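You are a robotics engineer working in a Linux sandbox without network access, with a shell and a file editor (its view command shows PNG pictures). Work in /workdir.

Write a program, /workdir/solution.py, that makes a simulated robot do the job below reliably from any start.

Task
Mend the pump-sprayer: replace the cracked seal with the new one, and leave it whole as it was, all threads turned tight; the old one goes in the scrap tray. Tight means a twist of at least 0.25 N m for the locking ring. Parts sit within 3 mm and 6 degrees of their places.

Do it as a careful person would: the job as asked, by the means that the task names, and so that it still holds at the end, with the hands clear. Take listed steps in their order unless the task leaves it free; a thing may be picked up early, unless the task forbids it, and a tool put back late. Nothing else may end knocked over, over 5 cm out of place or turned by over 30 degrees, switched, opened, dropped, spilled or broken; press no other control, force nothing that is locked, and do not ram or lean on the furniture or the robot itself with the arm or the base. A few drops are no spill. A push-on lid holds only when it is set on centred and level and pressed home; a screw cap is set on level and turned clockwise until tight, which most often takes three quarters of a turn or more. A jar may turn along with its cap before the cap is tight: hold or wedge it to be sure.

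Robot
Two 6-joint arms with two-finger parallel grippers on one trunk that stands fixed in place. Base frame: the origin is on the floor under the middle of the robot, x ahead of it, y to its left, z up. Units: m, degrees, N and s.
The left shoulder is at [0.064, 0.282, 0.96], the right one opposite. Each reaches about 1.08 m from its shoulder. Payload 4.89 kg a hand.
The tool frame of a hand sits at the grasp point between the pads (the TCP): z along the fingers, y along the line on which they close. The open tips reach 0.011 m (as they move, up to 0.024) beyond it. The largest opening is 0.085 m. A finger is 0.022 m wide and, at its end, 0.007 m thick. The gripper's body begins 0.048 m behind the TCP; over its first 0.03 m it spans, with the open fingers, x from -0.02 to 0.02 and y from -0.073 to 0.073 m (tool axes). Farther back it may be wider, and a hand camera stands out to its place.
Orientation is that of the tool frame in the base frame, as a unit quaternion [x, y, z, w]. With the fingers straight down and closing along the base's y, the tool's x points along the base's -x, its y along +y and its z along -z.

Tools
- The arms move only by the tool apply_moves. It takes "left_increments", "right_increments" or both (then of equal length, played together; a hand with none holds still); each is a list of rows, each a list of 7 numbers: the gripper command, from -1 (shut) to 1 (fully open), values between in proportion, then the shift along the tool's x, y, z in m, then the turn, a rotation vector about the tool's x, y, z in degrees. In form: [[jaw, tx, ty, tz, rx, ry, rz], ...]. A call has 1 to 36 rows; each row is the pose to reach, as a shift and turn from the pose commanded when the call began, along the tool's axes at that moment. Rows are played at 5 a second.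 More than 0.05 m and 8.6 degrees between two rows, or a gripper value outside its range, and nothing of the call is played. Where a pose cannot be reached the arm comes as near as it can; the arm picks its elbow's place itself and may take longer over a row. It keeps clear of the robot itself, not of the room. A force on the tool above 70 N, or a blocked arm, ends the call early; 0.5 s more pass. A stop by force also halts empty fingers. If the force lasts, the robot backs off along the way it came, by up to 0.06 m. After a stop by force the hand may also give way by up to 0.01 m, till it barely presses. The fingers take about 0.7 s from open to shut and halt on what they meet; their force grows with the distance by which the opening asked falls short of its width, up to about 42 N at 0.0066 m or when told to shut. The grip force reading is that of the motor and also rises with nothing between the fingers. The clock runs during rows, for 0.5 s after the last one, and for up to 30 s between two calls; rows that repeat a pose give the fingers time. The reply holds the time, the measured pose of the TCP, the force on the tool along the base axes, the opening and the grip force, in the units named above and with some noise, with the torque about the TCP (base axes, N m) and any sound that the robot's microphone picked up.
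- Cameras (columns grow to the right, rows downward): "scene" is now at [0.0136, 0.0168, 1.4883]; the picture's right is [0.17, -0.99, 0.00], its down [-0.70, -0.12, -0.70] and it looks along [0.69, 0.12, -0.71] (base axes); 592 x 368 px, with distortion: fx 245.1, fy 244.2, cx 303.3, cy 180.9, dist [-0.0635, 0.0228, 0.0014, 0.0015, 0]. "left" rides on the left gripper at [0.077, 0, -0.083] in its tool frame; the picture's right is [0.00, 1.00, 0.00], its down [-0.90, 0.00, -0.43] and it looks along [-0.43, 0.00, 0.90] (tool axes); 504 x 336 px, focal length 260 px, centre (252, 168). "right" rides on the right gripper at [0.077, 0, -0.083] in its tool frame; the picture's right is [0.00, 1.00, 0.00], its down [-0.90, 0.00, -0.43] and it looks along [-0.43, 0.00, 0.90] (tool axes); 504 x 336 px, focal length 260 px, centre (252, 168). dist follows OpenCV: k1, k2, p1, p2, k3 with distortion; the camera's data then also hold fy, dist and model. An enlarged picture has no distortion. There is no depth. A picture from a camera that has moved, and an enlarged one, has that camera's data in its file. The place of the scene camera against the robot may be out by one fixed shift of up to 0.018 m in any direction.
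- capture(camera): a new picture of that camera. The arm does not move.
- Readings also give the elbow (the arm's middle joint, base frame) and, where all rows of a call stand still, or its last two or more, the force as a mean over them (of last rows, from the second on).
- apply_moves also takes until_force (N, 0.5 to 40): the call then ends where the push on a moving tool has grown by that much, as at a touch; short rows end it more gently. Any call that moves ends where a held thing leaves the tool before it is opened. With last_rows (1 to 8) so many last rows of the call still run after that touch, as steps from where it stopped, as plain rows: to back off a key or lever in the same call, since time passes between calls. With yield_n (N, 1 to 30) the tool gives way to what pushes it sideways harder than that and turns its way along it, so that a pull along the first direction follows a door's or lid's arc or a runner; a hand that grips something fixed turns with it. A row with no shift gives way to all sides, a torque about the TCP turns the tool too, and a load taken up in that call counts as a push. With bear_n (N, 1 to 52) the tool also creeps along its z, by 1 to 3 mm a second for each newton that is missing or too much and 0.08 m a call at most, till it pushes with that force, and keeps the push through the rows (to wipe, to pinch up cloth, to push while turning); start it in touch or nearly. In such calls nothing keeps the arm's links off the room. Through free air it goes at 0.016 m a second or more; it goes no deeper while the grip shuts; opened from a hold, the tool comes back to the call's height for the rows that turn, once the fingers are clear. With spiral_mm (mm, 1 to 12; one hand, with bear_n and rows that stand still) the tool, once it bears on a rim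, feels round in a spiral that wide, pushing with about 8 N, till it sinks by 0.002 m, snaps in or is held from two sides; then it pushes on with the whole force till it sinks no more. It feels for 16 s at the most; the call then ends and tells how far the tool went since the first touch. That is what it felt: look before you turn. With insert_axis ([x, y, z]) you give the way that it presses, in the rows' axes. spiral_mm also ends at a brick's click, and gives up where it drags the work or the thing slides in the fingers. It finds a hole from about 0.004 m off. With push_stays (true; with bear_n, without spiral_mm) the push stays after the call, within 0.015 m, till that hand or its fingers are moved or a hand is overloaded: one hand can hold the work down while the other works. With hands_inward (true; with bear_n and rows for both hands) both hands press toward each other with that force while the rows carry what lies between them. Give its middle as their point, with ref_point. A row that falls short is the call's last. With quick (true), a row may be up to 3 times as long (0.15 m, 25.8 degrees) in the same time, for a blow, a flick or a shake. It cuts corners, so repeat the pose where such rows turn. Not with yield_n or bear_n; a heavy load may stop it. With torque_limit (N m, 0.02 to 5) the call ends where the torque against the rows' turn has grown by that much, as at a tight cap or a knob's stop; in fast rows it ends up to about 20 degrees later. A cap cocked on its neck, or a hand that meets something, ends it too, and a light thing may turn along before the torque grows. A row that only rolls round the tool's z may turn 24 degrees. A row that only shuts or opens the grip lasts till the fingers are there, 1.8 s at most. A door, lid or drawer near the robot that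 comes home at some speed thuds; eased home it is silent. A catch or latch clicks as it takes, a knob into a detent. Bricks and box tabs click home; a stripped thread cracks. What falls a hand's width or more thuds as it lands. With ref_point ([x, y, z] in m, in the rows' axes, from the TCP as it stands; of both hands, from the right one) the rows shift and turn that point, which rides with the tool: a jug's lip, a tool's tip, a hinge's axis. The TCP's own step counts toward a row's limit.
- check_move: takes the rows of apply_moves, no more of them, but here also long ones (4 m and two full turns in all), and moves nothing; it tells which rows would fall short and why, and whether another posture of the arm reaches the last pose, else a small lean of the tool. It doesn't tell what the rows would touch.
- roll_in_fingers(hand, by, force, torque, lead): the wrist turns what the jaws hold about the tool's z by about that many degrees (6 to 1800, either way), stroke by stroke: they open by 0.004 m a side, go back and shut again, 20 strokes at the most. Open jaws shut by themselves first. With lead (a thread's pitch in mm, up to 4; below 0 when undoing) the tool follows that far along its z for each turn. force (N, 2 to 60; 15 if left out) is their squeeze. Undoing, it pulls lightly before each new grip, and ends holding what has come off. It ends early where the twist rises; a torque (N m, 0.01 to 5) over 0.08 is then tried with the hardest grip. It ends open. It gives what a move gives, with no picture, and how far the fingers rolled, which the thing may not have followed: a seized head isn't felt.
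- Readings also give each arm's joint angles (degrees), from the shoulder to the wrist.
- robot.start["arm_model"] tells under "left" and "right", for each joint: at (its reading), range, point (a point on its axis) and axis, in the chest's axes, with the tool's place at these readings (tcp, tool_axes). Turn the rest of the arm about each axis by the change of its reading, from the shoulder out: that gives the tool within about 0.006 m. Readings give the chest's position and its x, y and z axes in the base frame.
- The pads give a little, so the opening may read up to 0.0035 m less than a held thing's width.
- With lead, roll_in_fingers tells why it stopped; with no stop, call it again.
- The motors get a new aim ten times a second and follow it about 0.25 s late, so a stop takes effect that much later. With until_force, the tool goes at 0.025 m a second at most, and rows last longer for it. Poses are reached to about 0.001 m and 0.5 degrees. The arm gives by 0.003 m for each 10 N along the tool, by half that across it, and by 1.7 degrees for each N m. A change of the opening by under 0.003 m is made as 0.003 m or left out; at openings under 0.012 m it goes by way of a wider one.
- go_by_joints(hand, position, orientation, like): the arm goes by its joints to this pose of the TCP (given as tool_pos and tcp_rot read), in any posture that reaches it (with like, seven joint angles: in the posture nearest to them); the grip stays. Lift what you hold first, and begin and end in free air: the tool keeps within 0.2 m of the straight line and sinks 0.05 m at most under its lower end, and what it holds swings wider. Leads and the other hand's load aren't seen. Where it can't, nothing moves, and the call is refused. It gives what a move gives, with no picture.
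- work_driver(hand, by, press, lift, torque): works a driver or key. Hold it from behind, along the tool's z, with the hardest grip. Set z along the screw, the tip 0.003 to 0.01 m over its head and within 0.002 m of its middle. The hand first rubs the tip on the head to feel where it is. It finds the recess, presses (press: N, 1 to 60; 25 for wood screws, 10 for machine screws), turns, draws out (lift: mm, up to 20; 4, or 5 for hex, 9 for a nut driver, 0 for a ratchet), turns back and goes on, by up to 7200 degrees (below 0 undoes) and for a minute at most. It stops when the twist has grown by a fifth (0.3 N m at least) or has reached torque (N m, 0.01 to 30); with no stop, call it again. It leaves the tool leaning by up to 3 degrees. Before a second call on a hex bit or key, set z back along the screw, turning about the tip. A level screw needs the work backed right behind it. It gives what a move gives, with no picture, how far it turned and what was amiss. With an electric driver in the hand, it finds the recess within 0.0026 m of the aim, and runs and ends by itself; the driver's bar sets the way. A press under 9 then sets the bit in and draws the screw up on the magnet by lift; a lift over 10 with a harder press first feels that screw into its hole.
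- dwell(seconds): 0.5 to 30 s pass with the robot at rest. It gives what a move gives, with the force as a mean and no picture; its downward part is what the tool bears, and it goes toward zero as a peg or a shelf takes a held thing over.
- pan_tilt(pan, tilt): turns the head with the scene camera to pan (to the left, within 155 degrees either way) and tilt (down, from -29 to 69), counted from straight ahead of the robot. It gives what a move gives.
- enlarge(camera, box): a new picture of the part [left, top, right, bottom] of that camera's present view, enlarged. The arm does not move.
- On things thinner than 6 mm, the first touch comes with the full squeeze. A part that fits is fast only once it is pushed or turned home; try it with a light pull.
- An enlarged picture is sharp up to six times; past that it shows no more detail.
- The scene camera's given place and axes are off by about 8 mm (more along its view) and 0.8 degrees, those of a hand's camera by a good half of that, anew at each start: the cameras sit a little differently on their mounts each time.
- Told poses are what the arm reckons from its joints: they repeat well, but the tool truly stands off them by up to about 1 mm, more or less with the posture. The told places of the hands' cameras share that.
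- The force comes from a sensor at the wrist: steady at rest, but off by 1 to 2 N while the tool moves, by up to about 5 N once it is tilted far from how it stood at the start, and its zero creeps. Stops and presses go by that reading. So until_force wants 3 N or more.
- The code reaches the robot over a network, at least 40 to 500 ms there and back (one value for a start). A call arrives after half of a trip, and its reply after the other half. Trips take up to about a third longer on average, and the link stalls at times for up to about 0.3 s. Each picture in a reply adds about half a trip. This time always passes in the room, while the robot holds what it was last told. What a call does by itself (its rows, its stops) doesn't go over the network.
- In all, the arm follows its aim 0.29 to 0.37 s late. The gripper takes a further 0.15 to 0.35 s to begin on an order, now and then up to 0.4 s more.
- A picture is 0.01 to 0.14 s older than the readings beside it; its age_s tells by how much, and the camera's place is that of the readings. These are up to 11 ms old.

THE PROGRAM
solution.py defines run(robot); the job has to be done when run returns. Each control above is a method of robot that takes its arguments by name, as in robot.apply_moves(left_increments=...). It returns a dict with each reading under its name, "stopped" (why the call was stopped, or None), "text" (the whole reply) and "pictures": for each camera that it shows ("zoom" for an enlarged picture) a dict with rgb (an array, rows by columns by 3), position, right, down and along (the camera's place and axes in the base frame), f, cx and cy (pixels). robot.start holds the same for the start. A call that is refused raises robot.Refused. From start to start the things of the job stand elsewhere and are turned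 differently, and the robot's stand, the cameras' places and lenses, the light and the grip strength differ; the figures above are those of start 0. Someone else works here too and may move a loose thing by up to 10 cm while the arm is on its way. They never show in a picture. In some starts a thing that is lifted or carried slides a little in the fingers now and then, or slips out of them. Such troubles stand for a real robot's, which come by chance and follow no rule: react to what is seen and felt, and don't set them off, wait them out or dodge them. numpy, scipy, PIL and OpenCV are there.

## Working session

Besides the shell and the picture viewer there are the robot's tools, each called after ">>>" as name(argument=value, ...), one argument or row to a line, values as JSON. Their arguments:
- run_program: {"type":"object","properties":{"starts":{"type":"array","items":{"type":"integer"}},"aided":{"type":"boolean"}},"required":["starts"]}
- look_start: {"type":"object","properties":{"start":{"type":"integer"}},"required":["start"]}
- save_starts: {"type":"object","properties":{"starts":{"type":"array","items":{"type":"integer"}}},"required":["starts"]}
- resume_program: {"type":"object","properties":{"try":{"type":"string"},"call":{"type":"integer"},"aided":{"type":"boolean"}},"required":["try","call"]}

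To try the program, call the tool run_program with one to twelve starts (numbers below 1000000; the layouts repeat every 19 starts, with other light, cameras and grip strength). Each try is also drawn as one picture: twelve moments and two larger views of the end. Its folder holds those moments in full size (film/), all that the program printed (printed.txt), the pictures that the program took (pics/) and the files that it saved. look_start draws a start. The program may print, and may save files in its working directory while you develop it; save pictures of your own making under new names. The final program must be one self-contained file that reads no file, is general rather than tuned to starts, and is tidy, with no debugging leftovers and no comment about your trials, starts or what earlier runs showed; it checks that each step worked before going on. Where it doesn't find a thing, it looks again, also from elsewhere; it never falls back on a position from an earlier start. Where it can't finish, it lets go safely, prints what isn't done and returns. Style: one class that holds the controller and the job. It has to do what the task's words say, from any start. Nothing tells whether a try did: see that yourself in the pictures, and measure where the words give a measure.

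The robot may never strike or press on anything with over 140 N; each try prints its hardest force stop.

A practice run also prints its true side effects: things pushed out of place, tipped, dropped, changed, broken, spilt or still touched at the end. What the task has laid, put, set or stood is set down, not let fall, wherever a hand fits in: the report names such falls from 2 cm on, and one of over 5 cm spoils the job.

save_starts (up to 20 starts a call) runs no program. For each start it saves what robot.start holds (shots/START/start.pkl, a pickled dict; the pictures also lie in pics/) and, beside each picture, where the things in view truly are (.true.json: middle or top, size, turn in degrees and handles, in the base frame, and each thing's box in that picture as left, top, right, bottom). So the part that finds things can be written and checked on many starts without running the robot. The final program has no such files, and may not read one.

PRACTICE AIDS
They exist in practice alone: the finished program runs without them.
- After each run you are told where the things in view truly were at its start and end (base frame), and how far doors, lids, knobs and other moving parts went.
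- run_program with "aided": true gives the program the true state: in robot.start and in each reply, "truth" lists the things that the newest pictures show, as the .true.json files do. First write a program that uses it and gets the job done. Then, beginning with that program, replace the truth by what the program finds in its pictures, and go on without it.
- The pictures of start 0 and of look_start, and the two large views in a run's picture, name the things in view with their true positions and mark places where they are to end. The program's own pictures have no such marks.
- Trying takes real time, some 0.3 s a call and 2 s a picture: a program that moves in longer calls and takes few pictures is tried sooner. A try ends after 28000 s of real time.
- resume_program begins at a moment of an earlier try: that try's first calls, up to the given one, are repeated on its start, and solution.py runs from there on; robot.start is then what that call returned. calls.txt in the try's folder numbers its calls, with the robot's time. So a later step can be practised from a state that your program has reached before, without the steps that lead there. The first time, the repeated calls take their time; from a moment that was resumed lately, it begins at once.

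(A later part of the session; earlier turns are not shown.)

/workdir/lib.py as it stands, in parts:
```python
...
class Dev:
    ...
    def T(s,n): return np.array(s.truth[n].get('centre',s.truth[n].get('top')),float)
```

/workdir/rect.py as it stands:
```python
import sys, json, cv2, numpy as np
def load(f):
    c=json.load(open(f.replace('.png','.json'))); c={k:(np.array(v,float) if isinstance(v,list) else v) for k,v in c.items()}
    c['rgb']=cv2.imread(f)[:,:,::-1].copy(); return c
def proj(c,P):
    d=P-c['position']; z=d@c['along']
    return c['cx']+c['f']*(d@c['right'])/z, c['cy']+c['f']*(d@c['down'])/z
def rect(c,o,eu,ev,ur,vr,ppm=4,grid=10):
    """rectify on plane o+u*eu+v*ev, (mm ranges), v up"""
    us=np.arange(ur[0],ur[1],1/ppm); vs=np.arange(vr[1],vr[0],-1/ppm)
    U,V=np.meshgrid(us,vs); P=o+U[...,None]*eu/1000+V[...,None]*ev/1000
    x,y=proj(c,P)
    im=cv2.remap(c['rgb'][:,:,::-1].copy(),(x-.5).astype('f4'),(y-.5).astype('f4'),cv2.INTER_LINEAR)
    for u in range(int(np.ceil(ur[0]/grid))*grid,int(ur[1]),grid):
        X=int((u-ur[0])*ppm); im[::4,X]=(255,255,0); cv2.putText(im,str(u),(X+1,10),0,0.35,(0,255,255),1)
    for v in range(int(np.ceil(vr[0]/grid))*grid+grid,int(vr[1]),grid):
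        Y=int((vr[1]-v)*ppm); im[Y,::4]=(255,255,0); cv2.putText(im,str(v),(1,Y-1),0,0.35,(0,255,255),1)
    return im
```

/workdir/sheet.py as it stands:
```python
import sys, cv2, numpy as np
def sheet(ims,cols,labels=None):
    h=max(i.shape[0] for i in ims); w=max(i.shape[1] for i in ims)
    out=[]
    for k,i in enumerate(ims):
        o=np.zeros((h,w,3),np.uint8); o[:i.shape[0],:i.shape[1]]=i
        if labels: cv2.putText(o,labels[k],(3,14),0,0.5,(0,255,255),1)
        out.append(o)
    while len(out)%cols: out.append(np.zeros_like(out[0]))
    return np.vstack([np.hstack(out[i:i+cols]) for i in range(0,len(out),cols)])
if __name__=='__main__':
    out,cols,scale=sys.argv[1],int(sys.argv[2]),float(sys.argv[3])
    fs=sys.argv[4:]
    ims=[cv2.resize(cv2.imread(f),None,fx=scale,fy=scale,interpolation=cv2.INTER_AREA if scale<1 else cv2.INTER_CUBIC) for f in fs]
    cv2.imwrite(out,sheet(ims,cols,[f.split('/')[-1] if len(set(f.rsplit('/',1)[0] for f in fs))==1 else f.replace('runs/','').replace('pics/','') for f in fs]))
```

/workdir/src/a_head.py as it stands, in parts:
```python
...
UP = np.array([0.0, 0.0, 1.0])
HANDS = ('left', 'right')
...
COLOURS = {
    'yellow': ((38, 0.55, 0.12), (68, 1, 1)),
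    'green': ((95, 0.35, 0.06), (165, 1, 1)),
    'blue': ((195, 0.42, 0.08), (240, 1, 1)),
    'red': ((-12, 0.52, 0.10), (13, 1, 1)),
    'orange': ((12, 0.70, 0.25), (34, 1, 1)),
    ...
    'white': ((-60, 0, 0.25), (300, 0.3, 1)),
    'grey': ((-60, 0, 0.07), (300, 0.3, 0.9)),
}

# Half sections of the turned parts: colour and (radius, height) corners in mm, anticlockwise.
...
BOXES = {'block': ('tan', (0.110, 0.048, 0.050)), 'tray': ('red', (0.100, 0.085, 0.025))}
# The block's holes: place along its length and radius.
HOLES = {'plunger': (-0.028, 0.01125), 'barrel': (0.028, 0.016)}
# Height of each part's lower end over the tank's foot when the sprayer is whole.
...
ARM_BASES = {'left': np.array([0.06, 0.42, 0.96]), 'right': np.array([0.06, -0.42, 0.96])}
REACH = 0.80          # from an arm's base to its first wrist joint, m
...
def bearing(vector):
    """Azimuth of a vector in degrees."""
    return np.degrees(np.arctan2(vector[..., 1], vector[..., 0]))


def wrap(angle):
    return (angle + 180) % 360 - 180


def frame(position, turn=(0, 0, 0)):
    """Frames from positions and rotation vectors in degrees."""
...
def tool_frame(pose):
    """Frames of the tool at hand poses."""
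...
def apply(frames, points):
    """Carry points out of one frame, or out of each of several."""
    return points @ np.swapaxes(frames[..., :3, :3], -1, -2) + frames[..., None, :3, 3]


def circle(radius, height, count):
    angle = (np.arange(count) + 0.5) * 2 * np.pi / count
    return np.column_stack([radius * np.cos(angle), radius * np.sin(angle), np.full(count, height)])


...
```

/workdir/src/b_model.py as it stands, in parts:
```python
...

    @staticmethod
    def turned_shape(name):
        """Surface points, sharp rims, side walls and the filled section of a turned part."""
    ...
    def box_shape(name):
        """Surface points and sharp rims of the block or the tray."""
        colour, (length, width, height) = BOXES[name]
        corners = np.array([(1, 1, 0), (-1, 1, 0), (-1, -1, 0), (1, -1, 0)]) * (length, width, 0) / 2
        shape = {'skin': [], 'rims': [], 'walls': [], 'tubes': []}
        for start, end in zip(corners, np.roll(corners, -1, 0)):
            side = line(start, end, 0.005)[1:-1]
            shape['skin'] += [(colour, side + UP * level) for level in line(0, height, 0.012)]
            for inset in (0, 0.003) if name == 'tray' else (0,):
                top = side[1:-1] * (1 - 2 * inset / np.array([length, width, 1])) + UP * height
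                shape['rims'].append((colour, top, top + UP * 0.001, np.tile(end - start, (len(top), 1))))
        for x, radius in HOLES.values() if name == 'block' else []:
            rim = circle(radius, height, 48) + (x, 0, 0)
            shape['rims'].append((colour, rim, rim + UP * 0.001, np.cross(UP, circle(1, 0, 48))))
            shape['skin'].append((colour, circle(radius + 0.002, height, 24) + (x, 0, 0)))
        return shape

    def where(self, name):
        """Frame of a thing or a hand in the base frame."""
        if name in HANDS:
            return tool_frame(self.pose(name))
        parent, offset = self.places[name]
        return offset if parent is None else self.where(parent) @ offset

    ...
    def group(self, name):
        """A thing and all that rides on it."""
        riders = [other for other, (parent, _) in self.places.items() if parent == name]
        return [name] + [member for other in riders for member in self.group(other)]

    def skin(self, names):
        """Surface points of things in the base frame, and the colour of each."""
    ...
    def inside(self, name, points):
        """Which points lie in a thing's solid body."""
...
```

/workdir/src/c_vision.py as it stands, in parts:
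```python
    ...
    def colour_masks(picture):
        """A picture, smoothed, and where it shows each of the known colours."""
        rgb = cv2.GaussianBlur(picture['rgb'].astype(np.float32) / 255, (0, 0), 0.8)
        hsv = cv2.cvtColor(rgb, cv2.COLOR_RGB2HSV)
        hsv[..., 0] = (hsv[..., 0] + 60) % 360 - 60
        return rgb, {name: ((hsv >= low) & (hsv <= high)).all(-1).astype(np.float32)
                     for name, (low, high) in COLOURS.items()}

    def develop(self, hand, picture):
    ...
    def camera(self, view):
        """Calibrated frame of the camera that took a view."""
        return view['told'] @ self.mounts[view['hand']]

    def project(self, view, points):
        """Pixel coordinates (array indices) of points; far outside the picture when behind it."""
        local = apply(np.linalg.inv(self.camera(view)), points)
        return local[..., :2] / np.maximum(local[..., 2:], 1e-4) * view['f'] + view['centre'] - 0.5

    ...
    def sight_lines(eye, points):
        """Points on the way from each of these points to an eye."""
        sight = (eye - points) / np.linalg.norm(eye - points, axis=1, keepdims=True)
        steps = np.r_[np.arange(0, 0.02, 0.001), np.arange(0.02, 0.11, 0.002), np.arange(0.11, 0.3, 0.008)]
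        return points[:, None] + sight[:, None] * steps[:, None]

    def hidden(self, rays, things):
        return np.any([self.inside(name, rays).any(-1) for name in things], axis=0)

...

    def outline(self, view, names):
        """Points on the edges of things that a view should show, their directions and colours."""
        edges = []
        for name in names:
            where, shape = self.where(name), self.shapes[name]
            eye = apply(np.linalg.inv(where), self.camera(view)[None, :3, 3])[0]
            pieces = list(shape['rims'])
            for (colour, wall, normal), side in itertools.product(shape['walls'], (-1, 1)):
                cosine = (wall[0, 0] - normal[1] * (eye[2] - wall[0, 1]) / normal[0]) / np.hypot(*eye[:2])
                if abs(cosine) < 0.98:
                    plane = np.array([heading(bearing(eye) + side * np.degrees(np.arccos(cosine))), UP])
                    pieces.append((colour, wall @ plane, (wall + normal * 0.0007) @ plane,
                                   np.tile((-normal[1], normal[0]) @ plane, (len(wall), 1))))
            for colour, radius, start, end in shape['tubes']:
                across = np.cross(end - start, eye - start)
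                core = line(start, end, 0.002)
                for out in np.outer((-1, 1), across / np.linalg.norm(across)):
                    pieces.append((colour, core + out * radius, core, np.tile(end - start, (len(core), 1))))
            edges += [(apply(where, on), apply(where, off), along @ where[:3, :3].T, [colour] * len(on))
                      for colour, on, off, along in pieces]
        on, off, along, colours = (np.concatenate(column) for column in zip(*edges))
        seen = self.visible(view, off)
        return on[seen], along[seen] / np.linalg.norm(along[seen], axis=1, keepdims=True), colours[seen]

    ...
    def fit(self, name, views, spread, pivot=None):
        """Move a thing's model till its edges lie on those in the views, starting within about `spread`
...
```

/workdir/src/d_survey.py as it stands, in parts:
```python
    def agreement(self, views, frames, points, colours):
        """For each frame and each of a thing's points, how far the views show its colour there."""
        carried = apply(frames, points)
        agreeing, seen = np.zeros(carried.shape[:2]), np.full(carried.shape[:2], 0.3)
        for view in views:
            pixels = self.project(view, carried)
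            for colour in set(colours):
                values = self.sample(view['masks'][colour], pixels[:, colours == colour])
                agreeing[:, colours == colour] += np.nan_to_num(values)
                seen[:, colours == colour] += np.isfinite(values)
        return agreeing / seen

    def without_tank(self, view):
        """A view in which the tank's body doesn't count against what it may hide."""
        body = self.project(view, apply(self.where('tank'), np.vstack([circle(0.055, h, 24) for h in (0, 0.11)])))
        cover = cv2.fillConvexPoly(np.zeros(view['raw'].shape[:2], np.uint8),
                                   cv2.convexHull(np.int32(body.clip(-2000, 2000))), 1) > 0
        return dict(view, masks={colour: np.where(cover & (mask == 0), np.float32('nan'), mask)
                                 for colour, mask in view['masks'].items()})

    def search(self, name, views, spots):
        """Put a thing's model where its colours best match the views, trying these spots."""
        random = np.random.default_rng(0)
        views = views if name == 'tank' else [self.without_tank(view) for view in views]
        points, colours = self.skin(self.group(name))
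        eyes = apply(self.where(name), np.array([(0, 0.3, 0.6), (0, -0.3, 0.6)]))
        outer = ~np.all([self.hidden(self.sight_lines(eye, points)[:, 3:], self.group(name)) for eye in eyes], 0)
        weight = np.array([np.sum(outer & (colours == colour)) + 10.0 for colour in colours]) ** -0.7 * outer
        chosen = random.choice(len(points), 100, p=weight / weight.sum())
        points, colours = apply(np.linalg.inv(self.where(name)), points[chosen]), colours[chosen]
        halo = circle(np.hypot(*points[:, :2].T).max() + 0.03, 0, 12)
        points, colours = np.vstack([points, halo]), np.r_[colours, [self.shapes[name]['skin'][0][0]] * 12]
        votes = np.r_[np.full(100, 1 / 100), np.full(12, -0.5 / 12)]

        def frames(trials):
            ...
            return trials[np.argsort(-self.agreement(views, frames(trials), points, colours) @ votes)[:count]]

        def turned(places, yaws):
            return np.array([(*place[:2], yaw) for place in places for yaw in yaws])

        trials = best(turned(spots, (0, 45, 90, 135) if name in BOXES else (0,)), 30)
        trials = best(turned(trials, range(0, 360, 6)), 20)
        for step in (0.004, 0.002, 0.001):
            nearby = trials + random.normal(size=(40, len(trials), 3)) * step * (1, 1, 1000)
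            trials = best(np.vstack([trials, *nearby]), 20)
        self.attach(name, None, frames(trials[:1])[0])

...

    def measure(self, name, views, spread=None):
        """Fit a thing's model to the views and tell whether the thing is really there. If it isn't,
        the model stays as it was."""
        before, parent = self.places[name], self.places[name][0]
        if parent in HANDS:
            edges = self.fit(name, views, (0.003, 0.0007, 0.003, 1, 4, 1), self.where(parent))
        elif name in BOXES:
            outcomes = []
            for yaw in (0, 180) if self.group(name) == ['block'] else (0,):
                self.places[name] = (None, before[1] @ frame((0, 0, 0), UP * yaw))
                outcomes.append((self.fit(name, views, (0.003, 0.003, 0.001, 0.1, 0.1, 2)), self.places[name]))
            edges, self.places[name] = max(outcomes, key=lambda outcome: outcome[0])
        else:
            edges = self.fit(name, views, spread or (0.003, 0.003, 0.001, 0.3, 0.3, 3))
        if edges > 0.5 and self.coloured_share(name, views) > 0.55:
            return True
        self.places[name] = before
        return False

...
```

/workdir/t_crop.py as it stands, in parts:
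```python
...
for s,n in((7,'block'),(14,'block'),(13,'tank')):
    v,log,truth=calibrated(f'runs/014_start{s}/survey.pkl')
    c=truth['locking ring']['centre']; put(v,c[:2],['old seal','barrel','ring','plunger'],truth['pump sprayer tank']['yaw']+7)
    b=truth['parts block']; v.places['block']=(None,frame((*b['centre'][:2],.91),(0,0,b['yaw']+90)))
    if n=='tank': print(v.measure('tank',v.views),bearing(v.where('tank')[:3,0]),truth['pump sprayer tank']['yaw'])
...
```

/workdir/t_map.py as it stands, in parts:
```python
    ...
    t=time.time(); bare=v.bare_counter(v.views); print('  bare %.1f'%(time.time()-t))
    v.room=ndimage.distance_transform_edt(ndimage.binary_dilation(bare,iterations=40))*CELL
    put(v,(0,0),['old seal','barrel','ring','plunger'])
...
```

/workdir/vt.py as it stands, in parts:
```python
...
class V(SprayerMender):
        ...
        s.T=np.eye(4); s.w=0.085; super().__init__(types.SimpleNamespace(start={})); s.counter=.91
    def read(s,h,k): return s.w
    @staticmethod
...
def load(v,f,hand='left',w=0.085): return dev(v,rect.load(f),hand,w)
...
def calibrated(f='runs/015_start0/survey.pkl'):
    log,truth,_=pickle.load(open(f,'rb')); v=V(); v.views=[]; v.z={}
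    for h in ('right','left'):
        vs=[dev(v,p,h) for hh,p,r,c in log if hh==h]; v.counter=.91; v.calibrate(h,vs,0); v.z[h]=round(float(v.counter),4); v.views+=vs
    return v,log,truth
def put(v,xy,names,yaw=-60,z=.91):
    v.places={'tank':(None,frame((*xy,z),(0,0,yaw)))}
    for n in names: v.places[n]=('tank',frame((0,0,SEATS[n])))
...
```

View /workdir/tmp/a.png

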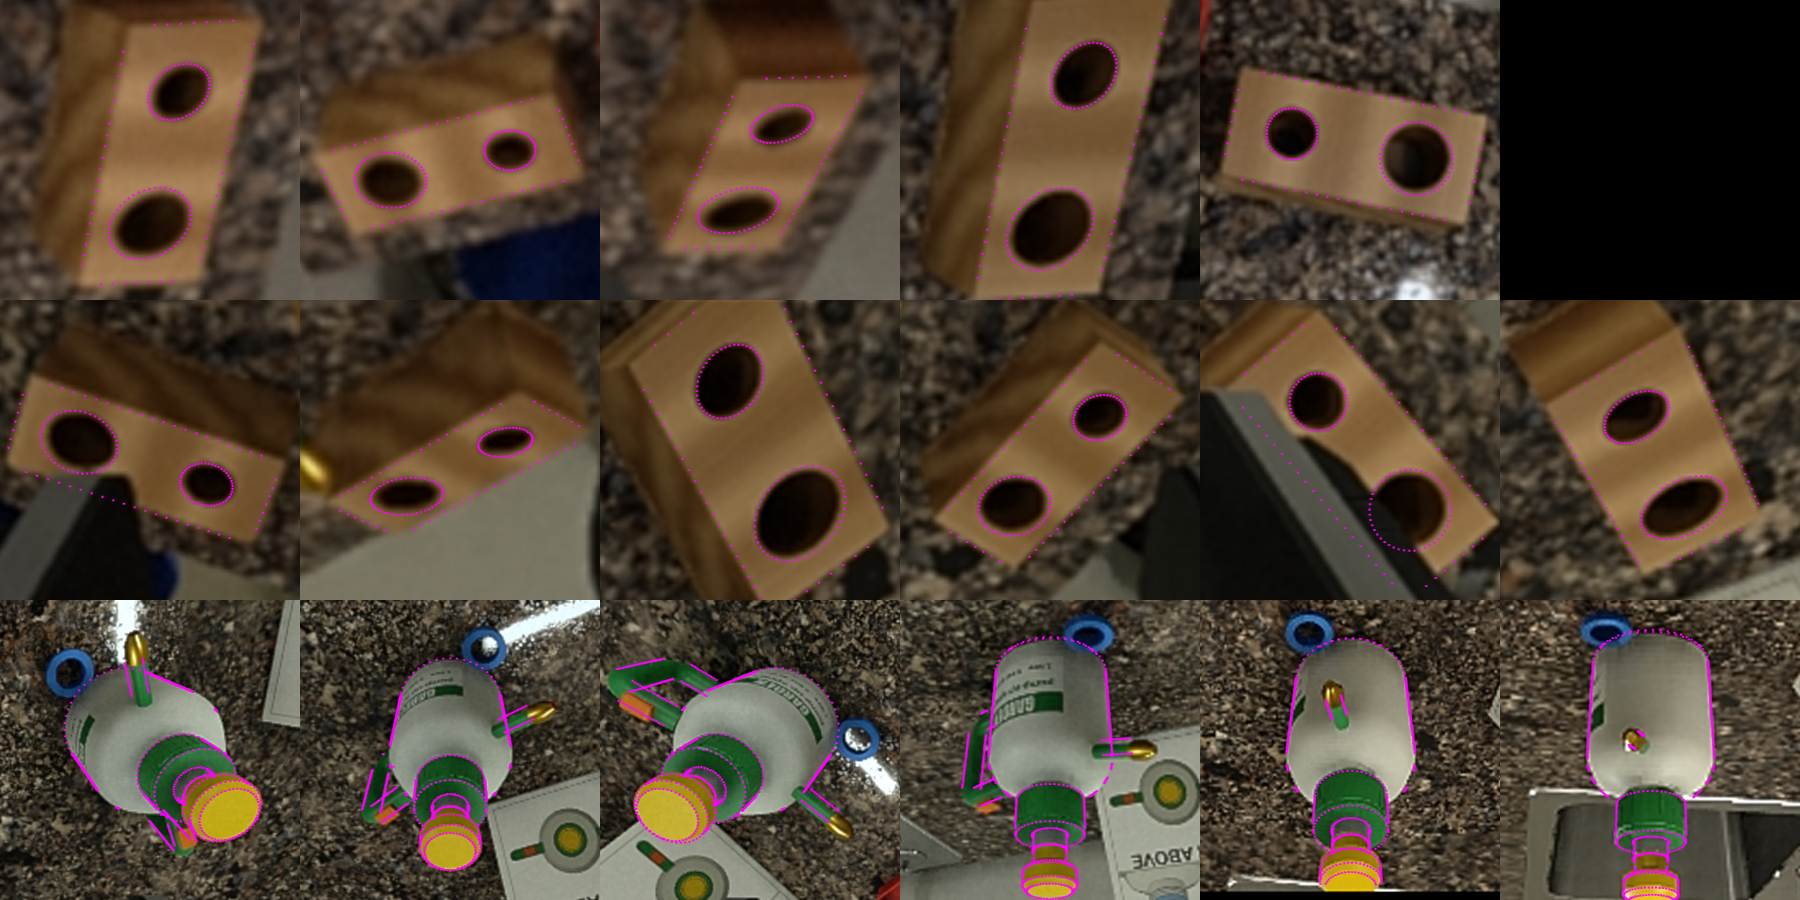

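```bash
cd /workdir && python3 - <<'E'
s=open('src/a_head.py').read()
s=s.replace("""    'grey': ((-60, 0, 0.07), (300, 0.3, 0.9)),
""","""    'grey': ((-60, 0, 0.07), (300, 0.3, 0.9)),
    'dark': ((-60, 0, 0), (300, 1, 0.22)),
""").replace("(0.028, 0.016)","(0.028, 0.015)")
open('src/a_head.py','w').write(s)
s=open('src/b_model.py').read()
s=s.replace("""            shape['skin'].append((colour, circle(radius + 0.002, height, 24) + (x, 0, 0)))
""","""            shape['skin'] += [(tint, circle(radius + margin, height, 24) + (x, 0, 0))
                              for tint, margin in ((colour, 0.002), ('dark', -0.002))]
""")
open('src/b_model.py','w').write(s)
s=open('src/c_vision.py').read()
a=s.index("    @staticmethod\n    def sight_lines"); b=s.index("    def outline(self")
s=s[:a]+'''    def hidden(self, eye, points, things, skip=0):
        """Which points these things hide from an eye, not counting the first `skip` mm of the way."""
        sight = (eye - points) / np.linalg.norm(eye - points, axis=1, keepdims=True)
        steps = np.r_[np.arange(skip, 20), np.arange(20, 110, 2), np.arange(110, 300, 8)] / 1000
        rays = points[:, None] + sight[:, None] * steps[:, None]
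        return np.any([self.inside(name, rays).any(-1) for name in things], axis=0)

    def visible(self, view, points, skip=0):
        """Which points are in the picture and hidden neither by a known thing nor by the fingers."""
        pixels = self.project(view, points)
        framed = ((pixels > 2) & (pixels < np.array(view['raw'].shape[1::-1]) - 3)).all(-1)
        eye = self.camera(view)[:3, 3]
        distance = np.linalg.norm(points - eye, axis=1, keepdims=True)
        shares = np.minimum(np.arange(0.05, 0.17, 0.002), distance - 0.002) / distance
        rays = eye + (points - eye)[:, None] * shares[..., None]
        x, y, z = np.moveaxis(apply(np.linalg.inv(view['tool']), rays), -1, 0)
        gap, back = np.abs(y) - view['opening'] / 2, self.fingertip(view['opening']) - z
        finger = ((np.abs(x) < 0.012) & (back > -0.001) & (back < 0.08)
                  & (gap > 0) & (gap < 0.011 + 0.5 * np.maximum(back - 0.02, 0)))
        return framed & ~finger.any(-1) & ~self.hidden(eye, points, self.places, skip)

'''+s[b:]
open('src/c_vision.py','w').write(s)
s=open('src/d_survey.py').read()
s=s.replace("self.hidden(self.sight_lines(eye, points)[:, 3:], self.group(name))","self.hidden(eye, points, self.group(name), skip=3)")
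s=s.replace("np.full(carried.shape[:2], 0.3)","np.ones(carried.shape[:2])")
s=s.replace("""            nearby = trials + random.normal(size=(40, len(trials), 3)) * step * (1, 1, 1000)
""","""            nearby = trials + random.normal(size=(60, len(trials), 3)) * step * (1, 1, 1000)
            nearby[::3] += (0, 0, 180)
""")
a=s.index("        elif name in BOXES:\n            outcomes"); b=s.index("        else:\n            edges = self.fit(name, views, spread or")
s=s[:a]+s[b:]
open('src/d_survey.py','w').write(s)
E
sed -i 's/ndimage.binary_dilation(bare,iterations=40)/ndimage.binary_dilation(bare,iterations=30)/' t_map.py; python3 t_map.py 2>&1 | grep -v -i "warn\|nanmed\|bare\|survey"
cat > src/e_motion.py <<'E'
    # ------------------------------------------------------------------ the arms

    def read(self, hand, name):
        return np.array(self.readings[f'{hand}_{name}'], float)

    def pose(self, hand):
        """A hand's measured pose."""
        tool = frame(self.read(hand, 'tool_pos'))
        tool[:3, :3] = Rotation.from_quat(self.read(hand, 'tcp_rot')).as_matrix()
        return self.as_pose(hand, tool)

    def held(self, hand):
        """The things that a hand carries."""
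        return self.group(hand)[1:]

    @staticmethod
    def fingertip(opening):
        """How far the fingertips reach beyond the TCP."""
        return np.interp(opening, (0, 0.03, 0.04, 0.057, 0.07, 0.085), (0.024, 0.023, 0.0218, 0.0197, 0.0165, 0.011))

    @staticmethod
    def wrist(hand, tools):
        """For tool frames: the three wrist joints, the azimuth at the middle of the last joint's
        range, and that joint's angle."""
        base, offset = ARM_BASES[hand], -0.134 if hand == 'left' else 0.134
        fingers = tools[..., :3, 2]
        third = tools[..., :3, 3] - 0.242 * fingers
        spread = np.maximum(np.linalg.norm((third - base)[..., :2], axis=-1), 0.15)
        plane = np.radians(bearing(third - base)) - np.arcsin(offset / spread)
        normal = np.stack([-np.sin(plane), np.cos(plane), np.zeros_like(plane)], -1)
        link = np.cross(fingers, normal)
        link /= np.linalg.norm(link, axis=-1, keepdims=True)
        second = third - 0.0997 * link
        twist = np.degrees(np.arctan2((tools[..., :3, 1] * link).sum(-1), -(tools[..., :3, 0] * link).sum(-1)))
        return np.stack([second - offset * normal, second, third], -2), np.degrees(plane) + 180, twist

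    def as_pose(self, hand, tools):
        """Hand poses of tool frames, with the azimuth in the range that the wrist can turn through."""
        azimuth, tilt, roll = np.moveaxis(Rotation.from_matrix(tools[..., :3, :3]).as_euler('ZYX', degrees=True), -1, 0)
        middle = self.wrist(hand, tools)[1]
        return np.concatenate([tools[..., :3, 3], np.stack([middle + wrap(azimuth - middle), tilt, wrap(roll - 180)], -1)], -1)

    def reachable(self, hand, poses, spare=0.0):
        joints, middle, twist = self.wrist(hand, tool_frame(poses))
        reach = np.linalg.norm(joints[..., 0, :] - ARM_BASES[hand], axis=-1)
        return ((reach < REACH - spare) & (reach > 0.28) & (joints[..., 2, 0] > 0.2)
                & (np.abs(poses[..., 3] - middle) < 165) & (np.abs(twist) < 165))

    def balls(self, hand, poses, opening):
        """Centres and radii of balls that fill a hand and its wrist at these poses."""
        tip, half = self.fingertip(opening), opening / 2
        finger = [(x, half + 0.005, tip - back, 0.006) for x in (-0.006, 0.006) for back in (0.006, 0.017)]
        finger += [(0, half + 0.009, tip - 0.031, 0.012), (0, half + 0.015, tip - 0.047, 0.016),
                   (0, 0.6 * half + 0.029, -0.055, 0.019), (0, 0.04, -0.085, 0.025)]
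        body = [(0, 0, -0.09, 0.042), (0, 0, -0.13, 0.042), (0, 0, -0.17, 0.045), (0, 0, -0.21, 0.05),
                (0.085, 0, -0.093, 0.034), (0.055, 0, -0.125, 0.028)]
        balls = np.vstack([finger, np.multiply(finger, (1, -1, 1, 1)), body])
        tools = tool_frame(poses)
        centres = np.concatenate([apply(tools, balls[:, :3]), self.wrist(hand, tools)[0]], -2)
        return centres, np.r_[balls[:, 3], 0.06, 0.06, 0.06]

    def gauge(self, hand, opening, ignore=(), load=True):
        """A function that tells, for poses of a hand, how far each of its balls stays from the counter,
        the things and the other hand. With `load`, what the hand carries counts as part of it."""
        things = [name for name in self.places if name not in self.held(hand) and name not in ignore]
        cloud = cKDTree(np.vstack([self.skin(things)[0], self.fixtures, -UP]))
        other = HANDS[1 - HANDS.index(hand)]
        other_centres, other_radii = self.balls(other, self.pose(other), self.read(other, 'gripper_width'))
        cargo = apply(np.linalg.inv(self.where(hand)), self.skin(self.held(hand) if load else [])[0])
        cargo = cargo[::len(cargo) // 150 + 1]

        def gaps(poses):
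            centres, radii = self.balls(hand, poses, opening)
            centres = np.concatenate([centres, apply(tool_frame(poses), cargo)], -2)
            apart = np.linalg.norm(centres[..., None, :] - other_centres, axis=-1) - other_radii - 0.015
            nearest = np.minimum(cloud.query(centres, distance_upper_bound=0.12)[0], apart.min(-1))
            return np.minimum(nearest, centres[..., 2] - self.counter) - np.r_[radii, np.zeros(len(cargo))]
        return gaps

    @staticmethod
    def legs(corners, step, turn):
        """Poses along straight legs, at most `step` m and `turn` degrees apart; one list for each leg."""
        counts = [max(np.linalg.norm((b - a)[:3]) / step, np.linalg.norm((b - a)[3:]) / turn)
                  for a, b in zip(corners, corners[1:])]
        return [np.linspace(a, b, int(count) + 2)[1:] for a, b, count in zip(corners, corners[1:], counts)]

    def send(self, hand, shifts, **limits):
        """Play frames, given from the hand's present one, as rows; return why it stopped, if it did."""
        turns = Rotation.from_matrix(shifts[:, :3, :3]).as_rotvec(degrees=True)
        jaw = np.full(len(shifts), np.clip(self.openings[hand] / 0.0425 - 1, -1, 1))
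        rows = np.column_stack([jaw, shifts[:, :3, 3], turns]).tolist()
        self.readings = self.robot.apply_moves(**{f'{hand}_increments': rows}, **limits)
        return self.readings['stopped']

    def move(self, hand, *corners, step=0.04, **limits):
        """Go straight from corner to corner, pausing at each. Returns whether a limit stopped the hand;
        any other stop, or falling short, is an error."""
        start = self.pose(hand)
        poses = np.vstack([start] + [np.vstack([leg, leg[-1:], leg[-1:]])
                                     for leg in self.legs([start, *corners], step, 7.5)])
        tools = tool_frame(poses)
        for first in range(0, len(poses) - 1, 36):
            stopped = self.send(hand, np.linalg.inv(tools[first]) @ tools[first + 1:first + 37], **limits)
            if stopped and limits and 'as much as was asked' in stopped:
                return True
            if stopped:
                raise RuntimeError(f'the {hand} hand was stopped: {stopped}')
        if np.linalg.norm(self.pose(hand)[:3] - poses[-1, :3]) > 0.006:
            raise RuntimeError(f'the {hand} hand fell short of its aim')
        return False

    def grip(self, hand, opening):
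        """Move the fingers; return the opening that they come to."""
        self.openings[hand] = opening
        self.send(hand, frame(np.zeros((4, 3))))
        return self.read(hand, 'gripper_width')

    def route(self, hand, goal):
        """Corners of a clear way to a pose, over the things where it can be; None if there is none."""
        start = self.pose(hand)
        gaps = self.gauge(hand, max(self.openings[hand], self.read(hand, 'gripper_width')))
        needed = np.minimum(0.012, gaps(np.array([start, goal])).min(0) - 0.002)
        low = max(start[2], goal[2])
        heights = [max(low, self.counter + 0.25), low, low + 0.05, low + 0.1]
        ways = [[]] if np.linalg.norm((goal - start)[:2]) < 0.03 else []
        ways += [[np.r_[end[:2], height, end[3:]] for end in (start, goal)] for height in heights]
        random = np.random.default_rng(0)
        for size in np.linspace(0.03, 0.2, 150):
            middle = (start + goal) / 2 + random.normal(size=6) * (size, size, 0, 40, 0, 0)
            middle[2] = low + random.uniform(0, 0.12)
            ways.append([np.r_[start[:2], start[2] + random.uniform(0, 1) * (middle[2] - start[2]), start[3:]], middle,
                         np.r_[goal[:2], goal[2] + random.uniform(0, 1) * (middle[2] - goal[2]), goal[3:]]])
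        for way in ways:
            poses = np.vstack(self.legs([start, *way, goal], 0.012, 7))
            if self.reachable(hand, poses[1:], -0.004).all() and (gaps(poses) >= needed).all():
                return way + [goal]
        return None

    def travel(self, hand, goal):
        corners = self.route(hand, goal)
        if corners is None:
            raise RuntimeError(f'there is no clear way for the {hand} hand')
        kept = [after for before, after in zip([self.pose(hand)] + corners, corners)
                if np.abs((after - before) * (1000, 1000, 1000, 1, 1, 1)).max() > 2]
        self.move(hand, *(kept[:-1] + [goal]))

    def park(self, hand):
        """Take a hand out of the way, high over its own side."""
        self.travel(hand, np.array([0.36, ARM_BASES[hand][1], 1.3, 180, 0, 0]))

    def choose(self, hand, tools, opening, retreat, ignore=(), penalty=0.0):
        """Of these tool frames, the pose with the most room, there and all along a retreat; None if
        the hand fits nowhere."""
        poses = self.as_pose(hand, tools)
        stages = poses[:, None] + np.linspace(0, 1, 5)[:, None] * np.r_[retreat, 0, 0, 0]
        gaps = self.gauge(hand, opening, ignore, load=False)(stages.reshape(-1, 6)).reshape(len(poses), -1)
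        fits = self.reachable(hand, stages.reshape(-1, 6), 0.003).reshape(len(poses), -1).all(1) & (gaps.min(1) > 0.001)
        cost = (1000 * (np.maximum(0.025 - gaps, 0) ** 2).sum(1) + penalty
                + np.abs(poses[:, 3] - self.pose(hand)[3]) / 400)
        return poses[np.argmin(np.where(fits, cost, np.inf))] if fits.any() else None

E
grep -h "stopped in" runs/0*/printed.txt | sed 's/.*stopped in/stopped in/' | sed 's/row [0-9]*/row N/' | sort | uniq -c | cut -c1-420
```

```text
  tank      5381 fit [-0.12 -1.2 ] z 0.9104 yaw -23 (-29) edges 1.00 colour 0.83 4.4 s
  block     5381 fit [-0.7  -1.07] z 0.9100 yaw 45 (-45) edges 1.00 colour 0.92 2.6 s
  tray      5381 fit [-1.45 -0.66] z 0.9094 yaw -44 (-44) edges 1.00 colour 0.83 2.5 s
  new seal  5381 fit [ 0.22 -0.74] z 0.9096 yaw 114 (127) edges 1.00 colour 0.86 1.5 s
  tank      6172 fit [-1.6  -0.43] z 0.9106 yaw -99 (-99) edges 1.00 colour 0.86 4.6 s
  block     6172 fit [ 0.95 -0.53] z 0.9096 yaw -0 (-90) edges 1.00 colour 0.91 2.8 s
  tray      6172 fit [-0.69 -0.8 ] z 0.9094 yaw -106 (-106) edges 1.00 colour 0.89 2.6 s
  new seal  6172 fit [-1.21 -1.14] z 0.9100 yaw 139 (112) edges 1.00 colour 0.95 1.5 s
  tank      5738 fit [ 0.58 -0.75] z 0.9109 yaw -10 (-10) edges 1.00 colour 0.82 4.5 s
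  block     5738 fit [0.49 0.14] z 0.9097 yaw 45 (-45) edges 1.00 colour 0.86 2.6 s
  tray      5738 fit [ 0.19 -0.58] z 0.9099 yaw 118 (-62) edges 1.00 colour 0.89 2.5 s
  new seal  5738 fit [ 0.08 -1.01] z 0.9109 yaw 90 (149) edges 1.00 colour 0.66 1.4 s
  tank      5764 fit [0.52 0.29] z 0.9104 yaw 15 (14) edges 1.00 colour 0.85 4.3 s
  block     5764 fit [1.13 1.09] z 0.9093 yaw 45 (-45) edges 1.00 colour 0.95 2.5 s
  tray      5764 fit [0.94 0.76] z 0.9093 yaw 152 (-28) edges 1.00 colour 0.92 2.5 s
  new seal  5764 fit [ 1.17 -0.93] z 0.9104 yaw 107 (150) edges 1.00 colour 0.72 1.2 s
  tank      5861 fit [-4.4  -0.85] z 0.9130 yaw -6 (-6) edges 1.00 colour 0.84 4.3 s
  block     5861 fit [-3.55  4.99] z 0.9106 yaw -144 (-45) edges 1.00 colour 0.83 2.6 s
  tray      5861 fit [-1.02 -0.05] z 0.9095 yaw 132 (-48) edges 1.00 colour 0.90 2.6 s
  new seal  5861 fit [-0.3   0.26] z 0.9103 yaw -64 (132) edges 1.00 colour 0.79 1.5 s
  tank      5711 fit [0.03 0.43] z 0.9105 yaw -43 (-43) edges 1.00 colour 0.81 4.6 s
  block     5711 fit [ 431.39 -704.89] z 0.9102 yaw 114 (-45) edges 1.00 colour 0.84 2.7 s
  tray      5711 fit [0.08 0.28] z 0.9100 yaw -44 (-44) edges 1.00 colour 0.89 2.5 s
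  new seal  5711 fit [-0.92  0.7 ] z 0.9101 yaw 73 (157) edges 1.00 colour 0.88 1.5 s
  tank      5752 fit [-0.52  1.29] z 0.9109 yaw -60 (-60) edges 1.00 colour 0.87 4.5 s
  block     5752 fit [-0.1   0.83] z 0.9097 yaw 45 (-45) edges 1.00 colour 0.91 2.8 s
  tray      5752 fit [-0.79  1.03] z 0.9099 yaw 113 (-67) edges 1.00 colour 0.91 2.4 s
  new seal  5752 fit [-0.25  0.74] z 0.9095 yaw -62 (116) edges 1.00 colour 0.93 1.5 s
      8 stopped in row N (left hand): the force on the tool changed by as much as was asked; the commanded pose now lies on the row's line, as far along as the tool got"]
      1 stopped in row N (left hand): the torque grew by the amount asked; the commanded pose is now the measured one']
```

```bash
cd /workdir && cat > t_dbg.py <<'E'
from vt import *
from sheet import sheet
ims=[]
for s in (8,7):
    v,log,truth=calibrated(f'runs/014_start{s}/survey.pkl')
    c=truth['locking ring']['centre']; put(v,c[:2],['old seal','barrel','ring','plunger'],truth['pump sprayer tank']['yaw'])
    b=truth['parts block']; T=frame((*b['centre'][:2],.91),(0,0,b['yaw']+90)); v.places['block']=(None,np.eye(4))
    P,C=v.skin(['block'])
    F=np.array([T,T@frame((0,0,0),(0,0,180)),frame((.43+.431,.26-.705,.91),(0,0,114))])
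    for i,vw in enumerate(v.views):
        a=v.agreement([vw],F,P,C)*2; print(s,i,'tan',a[:,C=='tan'].mean(1),'dark',a[:,C=='dark'].mean(1))
        if s==8 and i in(0,1,2,4,8,9):
            im=vw['raw'][:,:,::-1].copy(); im[vw['masks']['tan']>0]=(255,255,0); ims.append(im)
cv2.imwrite('tmp/a.png',sheet(ims,3))
E
python3 t_dbg.py
```

```text
8 0 tan [0.   0.   0.74] dark [0.  0.  0.7]
8 1 tan [0.89 0.87 0.  ] dark [0.88 0.5  0.  ]
8 2 tan [0.95 0.94 0.  ] dark [0.63 0.5  0.  ]
8 3 tan [0.08 0.08 0.  ] dark [0.5 0.5 0. ]
8 4 tan [0.9  0.88 0.  ] dark [0.71 0.53 0.  ]
8 5 tan [0.37 0.37 0.83] dark [0.3  0.   0.59]
8 6 tan [0.   0.   0.74] dark [0.   0.   0.86]
8 7 tan [0.92 0.91 0.  ] dark [0.67 0.5  0.  ]
8 8 tan [1.   0.99 0.  ] dark [0.62 0.5  0.  ]
8 9 tan [0.14 0.14 0.85] dark [0.   0.   0.78]
7 0 tan [0. 0. 0.] dark [0.  0.  0.4]
7 1 tan [0.94 0.94 0.  ] dark [0.2 0.5 0. ]
7 2 tan [0.98 0.98 0.  ] dark [0.03 0.47 0.  ]
7 3 tan [0. 0. 0.] dark [0.5 0.5 0. ]
7 4 tan [0.91 0.91 0.  ] dark [0.13 0.33 0.  ]
7 5 tan [0.46 0.46 0.  ] dark [0.42 0.   0.97]
7 6 tan [0. 0. 0.] dark [0.   0.   0.77]
7 7 tan [0.94 0.94 0.  ] dark [0.82 0.5  0.  ]
7 8 tan [0.97 0.97 0.  ] dark [0.73 0.49 0.  ]
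7 9 tan [0. 0. 0.] dark [0.   0.   0.49]
```

```bash
cd /workdir && python3 - <<'E'
s=open('src/d_survey.py').read()
a=s.index("    def without_tank(self"); b=s.index("    def search(self")
s=s[:a]+'''    def excusing(self, view, name):
        """A view in which what may hide a thing (fingers, their load, the tank) doesn't count against it."""
        tip, half = self.fingertip(view['opening']), view['opening'] / 2
        finger = np.array([(x, half + y, z) for x in (-0.018, 0.018)
                           for y, z in ((0, tip), (0.012, tip), (-0.025, -0.06), (0.04, -0.05))])
        covers = [apply(view['tool'], finger * (1, side, 1)) for side in (-1, 1)]
        covers += [self.skin([part])[0] for part in self.held(view['hand']) if part != name]
        if name != 'tank':
            covers.append(apply(self.where('tank'), np.vstack([circle(0.055, h, 24) for h in (0, 0.11)])))
        covered = np.zeros(view['raw'].shape[:2], np.uint8)
        for points in covers:
            cv2.fillConvexPoly(covered, cv2.convexHull(np.int32(self.project(view, points).clip(-3000, 3000))), 1)
        return dict(view, masks={colour: np.where((covered > 0) & ((mask == 0) | (colour in ('dark', 'grey'))),
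                                                  np.float32('nan'), mask) for colour, mask in view['masks'].items()})

'''+s[b:]
s=s.replace("views = views if name == 'tank' else [self.without_tank(view) for view in views]","views = [self.excusing(view, name) for view in views]")
s=s.replace("""        else:
            edges = self.fit(name, views, spread or (0.003, 0.003, 0.001, 0.3, 0.3, 3))
""","""        else:
            outcomes = []
            for yaw in (0, 180) if self.group(name) == ['block'] else (0,):
                self.places[name] = (parent, before[1] @ frame((0, 0, 0), UP * yaw))
                outcomes.append((self.fit(name, views, spread), self.places[name]))
            edges, self.places[name] = max(outcomes, key=lambda outcome: outcome[0])
""").replace("def measure(self, name, views, spread=None):","def measure(self, name, views, spread=(0.003, 0.003, 0.001, 0.3, 0.3, 3)):")
open('src/d_survey.py','w').write(s)
s=open('src/a_head.py').read()
s=s.replace("""    'dark': ((-60, 0, 0), (300, 1, 0.22)),
""","")
open('src/a_head.py','w').write(s)
s=open('src/c_vision.py').read()
s=s.replace("""        return rgb, {name: ((hsv >= low) & (hsv <= high)).all(-1).astype(np.float32)
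                     for name, (low, high) in COLOURS.items()}
""","""        masks = {name: ((hsv >= low) & (hsv <= high)).all(-1) for name, (low, high) in COLOURS.items()}
        masks['dark'] = hsv[..., 2] < 0.6 * ndimage.maximum_filter(hsv[..., 2], int(picture['f'] / 12))
        return rgb, {name: mask.astype(np.float32) for name, mask in masks.items()}
""")
open('src/c_vision.py','w').write(s)
s=open('vt.py').read()
s=s.replace("    def read(s,h,k)","    def held(s,h): return s.group(h)[1:]\n    def read(s,h,k)")
open('vt.py','w').write(s)
E
python3 t_map.py 2>&1 | grep "block\|tank\|Error\|line"
```

```text
  tank      5381 fit [-0.12 -1.2 ] z 0.9104 yaw -23 (-29) edges 1.00 colour 0.83 4.7 s
  block     5381 fit [-0.72 -1.08] z 0.9100 yaw 45 (-45) edges 1.00 colour 0.96 3.3 s
  tank      6172 fit [-1.6  -0.43] z 0.9106 yaw -99 (-99) edges 1.00 colour 0.86 5.0 s
  block     6172 fit [ 0.87 -0.58] z 0.9097 yaw -0 (-90) edges 1.00 colour 0.97 3.6 s
  tank      5738 fit [ 0.58 -0.75] z 0.9109 yaw -10 (-10) edges 1.00 colour 0.82 4.7 s
  block     5738 fit [0.51 0.15] z 0.9097 yaw 45 (-45) edges 1.00 colour 0.92 3.3 s
  tank      5764 fit [0.52 0.29] z 0.9104 yaw 15 (14) edges 1.00 colour 0.85 4.5 s
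  block     5764 fit [1.13 1.07] z 0.9093 yaw 45 (-45) edges 1.00 colour 0.98 3.4 s
  tank      5861 fit [-4.37 -0.85] z 0.9130 yaw -6 (-6) edges 1.00 colour 0.84 4.6 s
  block     5861 fit [-1.67 -0.65] z 0.9095 yaw 45 (-45) edges 1.00 colour 0.90 3.1 s
  tank      5711 fit [0.03 0.43] z 0.9105 yaw -43 (-43) edges 1.00 colour 0.81 4.9 s
  block     5711 fit [  79.21 -244.23] z 0.9103 yaw 105 (-45) edges 1.00 colour 0.82 3.6 s
  tank      5752 fit [-0.52  1.29] z 0.9109 yaw -60 (-60) edges 1.00 colour 0.87 4.7 s
  block     5752 fit [-0.08  0.83] z 0.9097 yaw 45 (-45) edges 1.00 colour 0.94 3.2 s
```

View /workdir/tmp/a.png

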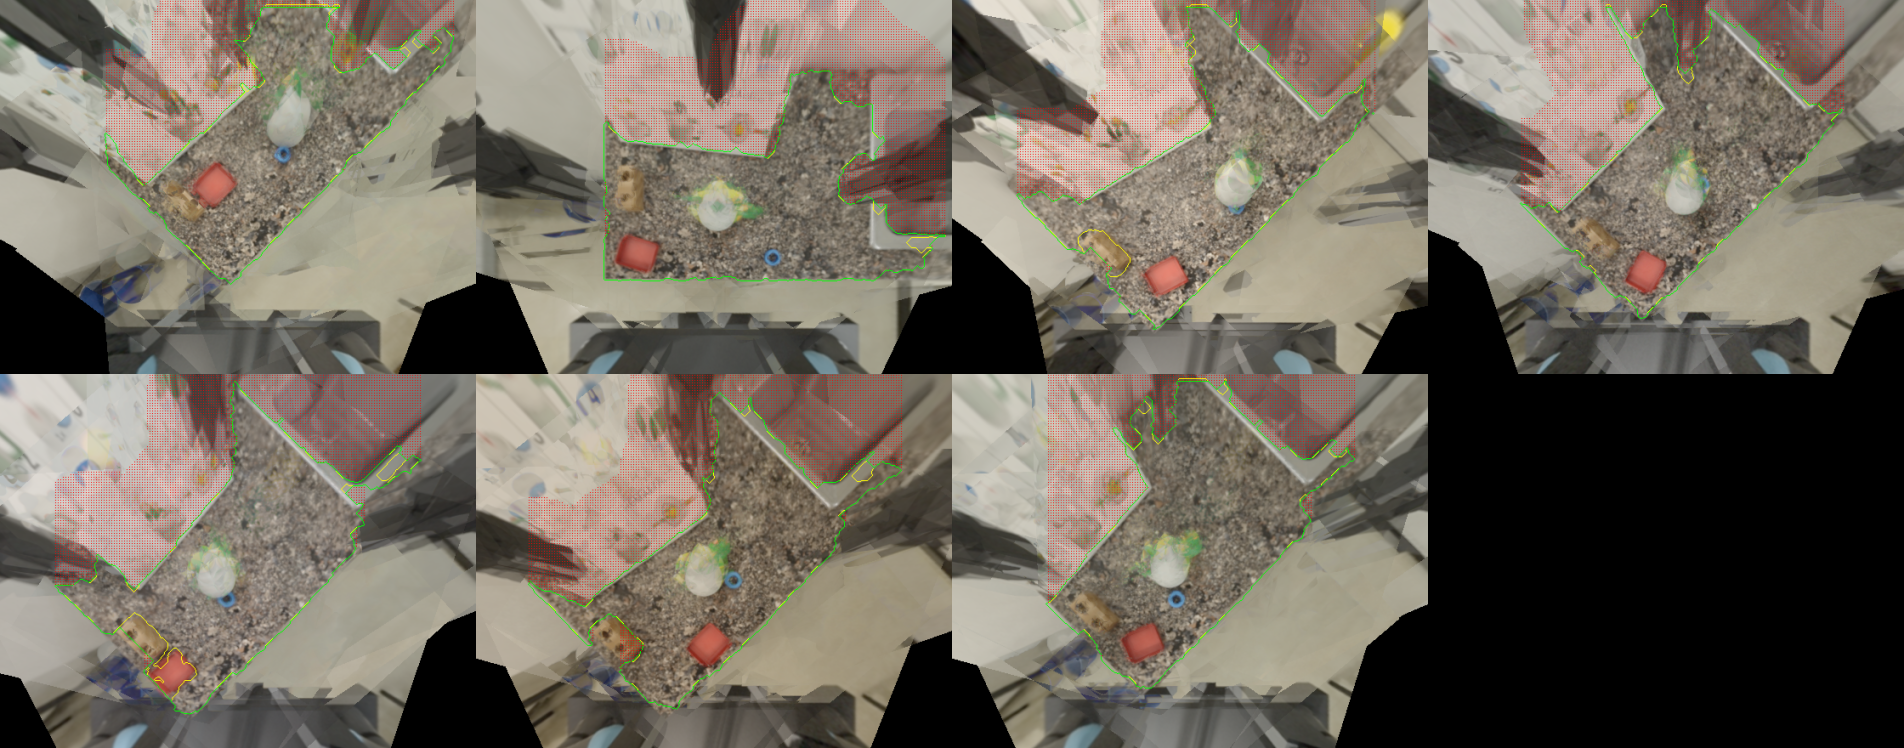

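```bash
cd /workdir && cat > t_dbg.py <<'E'
from vt import *
from sheet import sheet
ims=[]
def show(vw,f):
    im=vw['image']; k=int(f/52)|1
    g=im.mean(2); m=cv2.blur(g,(k,k)); sd=np.sqrt(np.maximum(cv2.blur(g*g,(k,k))-m*m,0))/(m+.05)
    sm=ndimage.binary_dilation(ndimage.binary_opening(sd<0.022,np.ones((k//2+1,)*2)),np.ones((k+2,k+2)))
    o=vw['raw'][:,:,::-1].copy(); t=vw['masks']['tan']>0; o[t&~sm]=(140,60,0); o[t&sm]=(255,255,0); o[(vw['masks']['grey']>0)&sm]=(255,0,255); ims.append(o)
v,log,truth=calibrated('runs/014_start8/survey.pkl')
for i in (1,2,4,7,8): show(v.views[i],260)
v,log,truth=calibrated('runs/014_start3/survey.pkl')
for i in (8,): show(v.views[i],260)
R='runs/%s_start0/pics/%s.png'
for a in(('009','150_zoom'),('009','139_left'),('005','018_zoom')):
    vw=load(v,R%a); show(vw,vw['f'])
cv2.imwrite('tmp/b.png',sheet(ims,3))
E
python3 t_dbg.py
```

```text
(no output)
```

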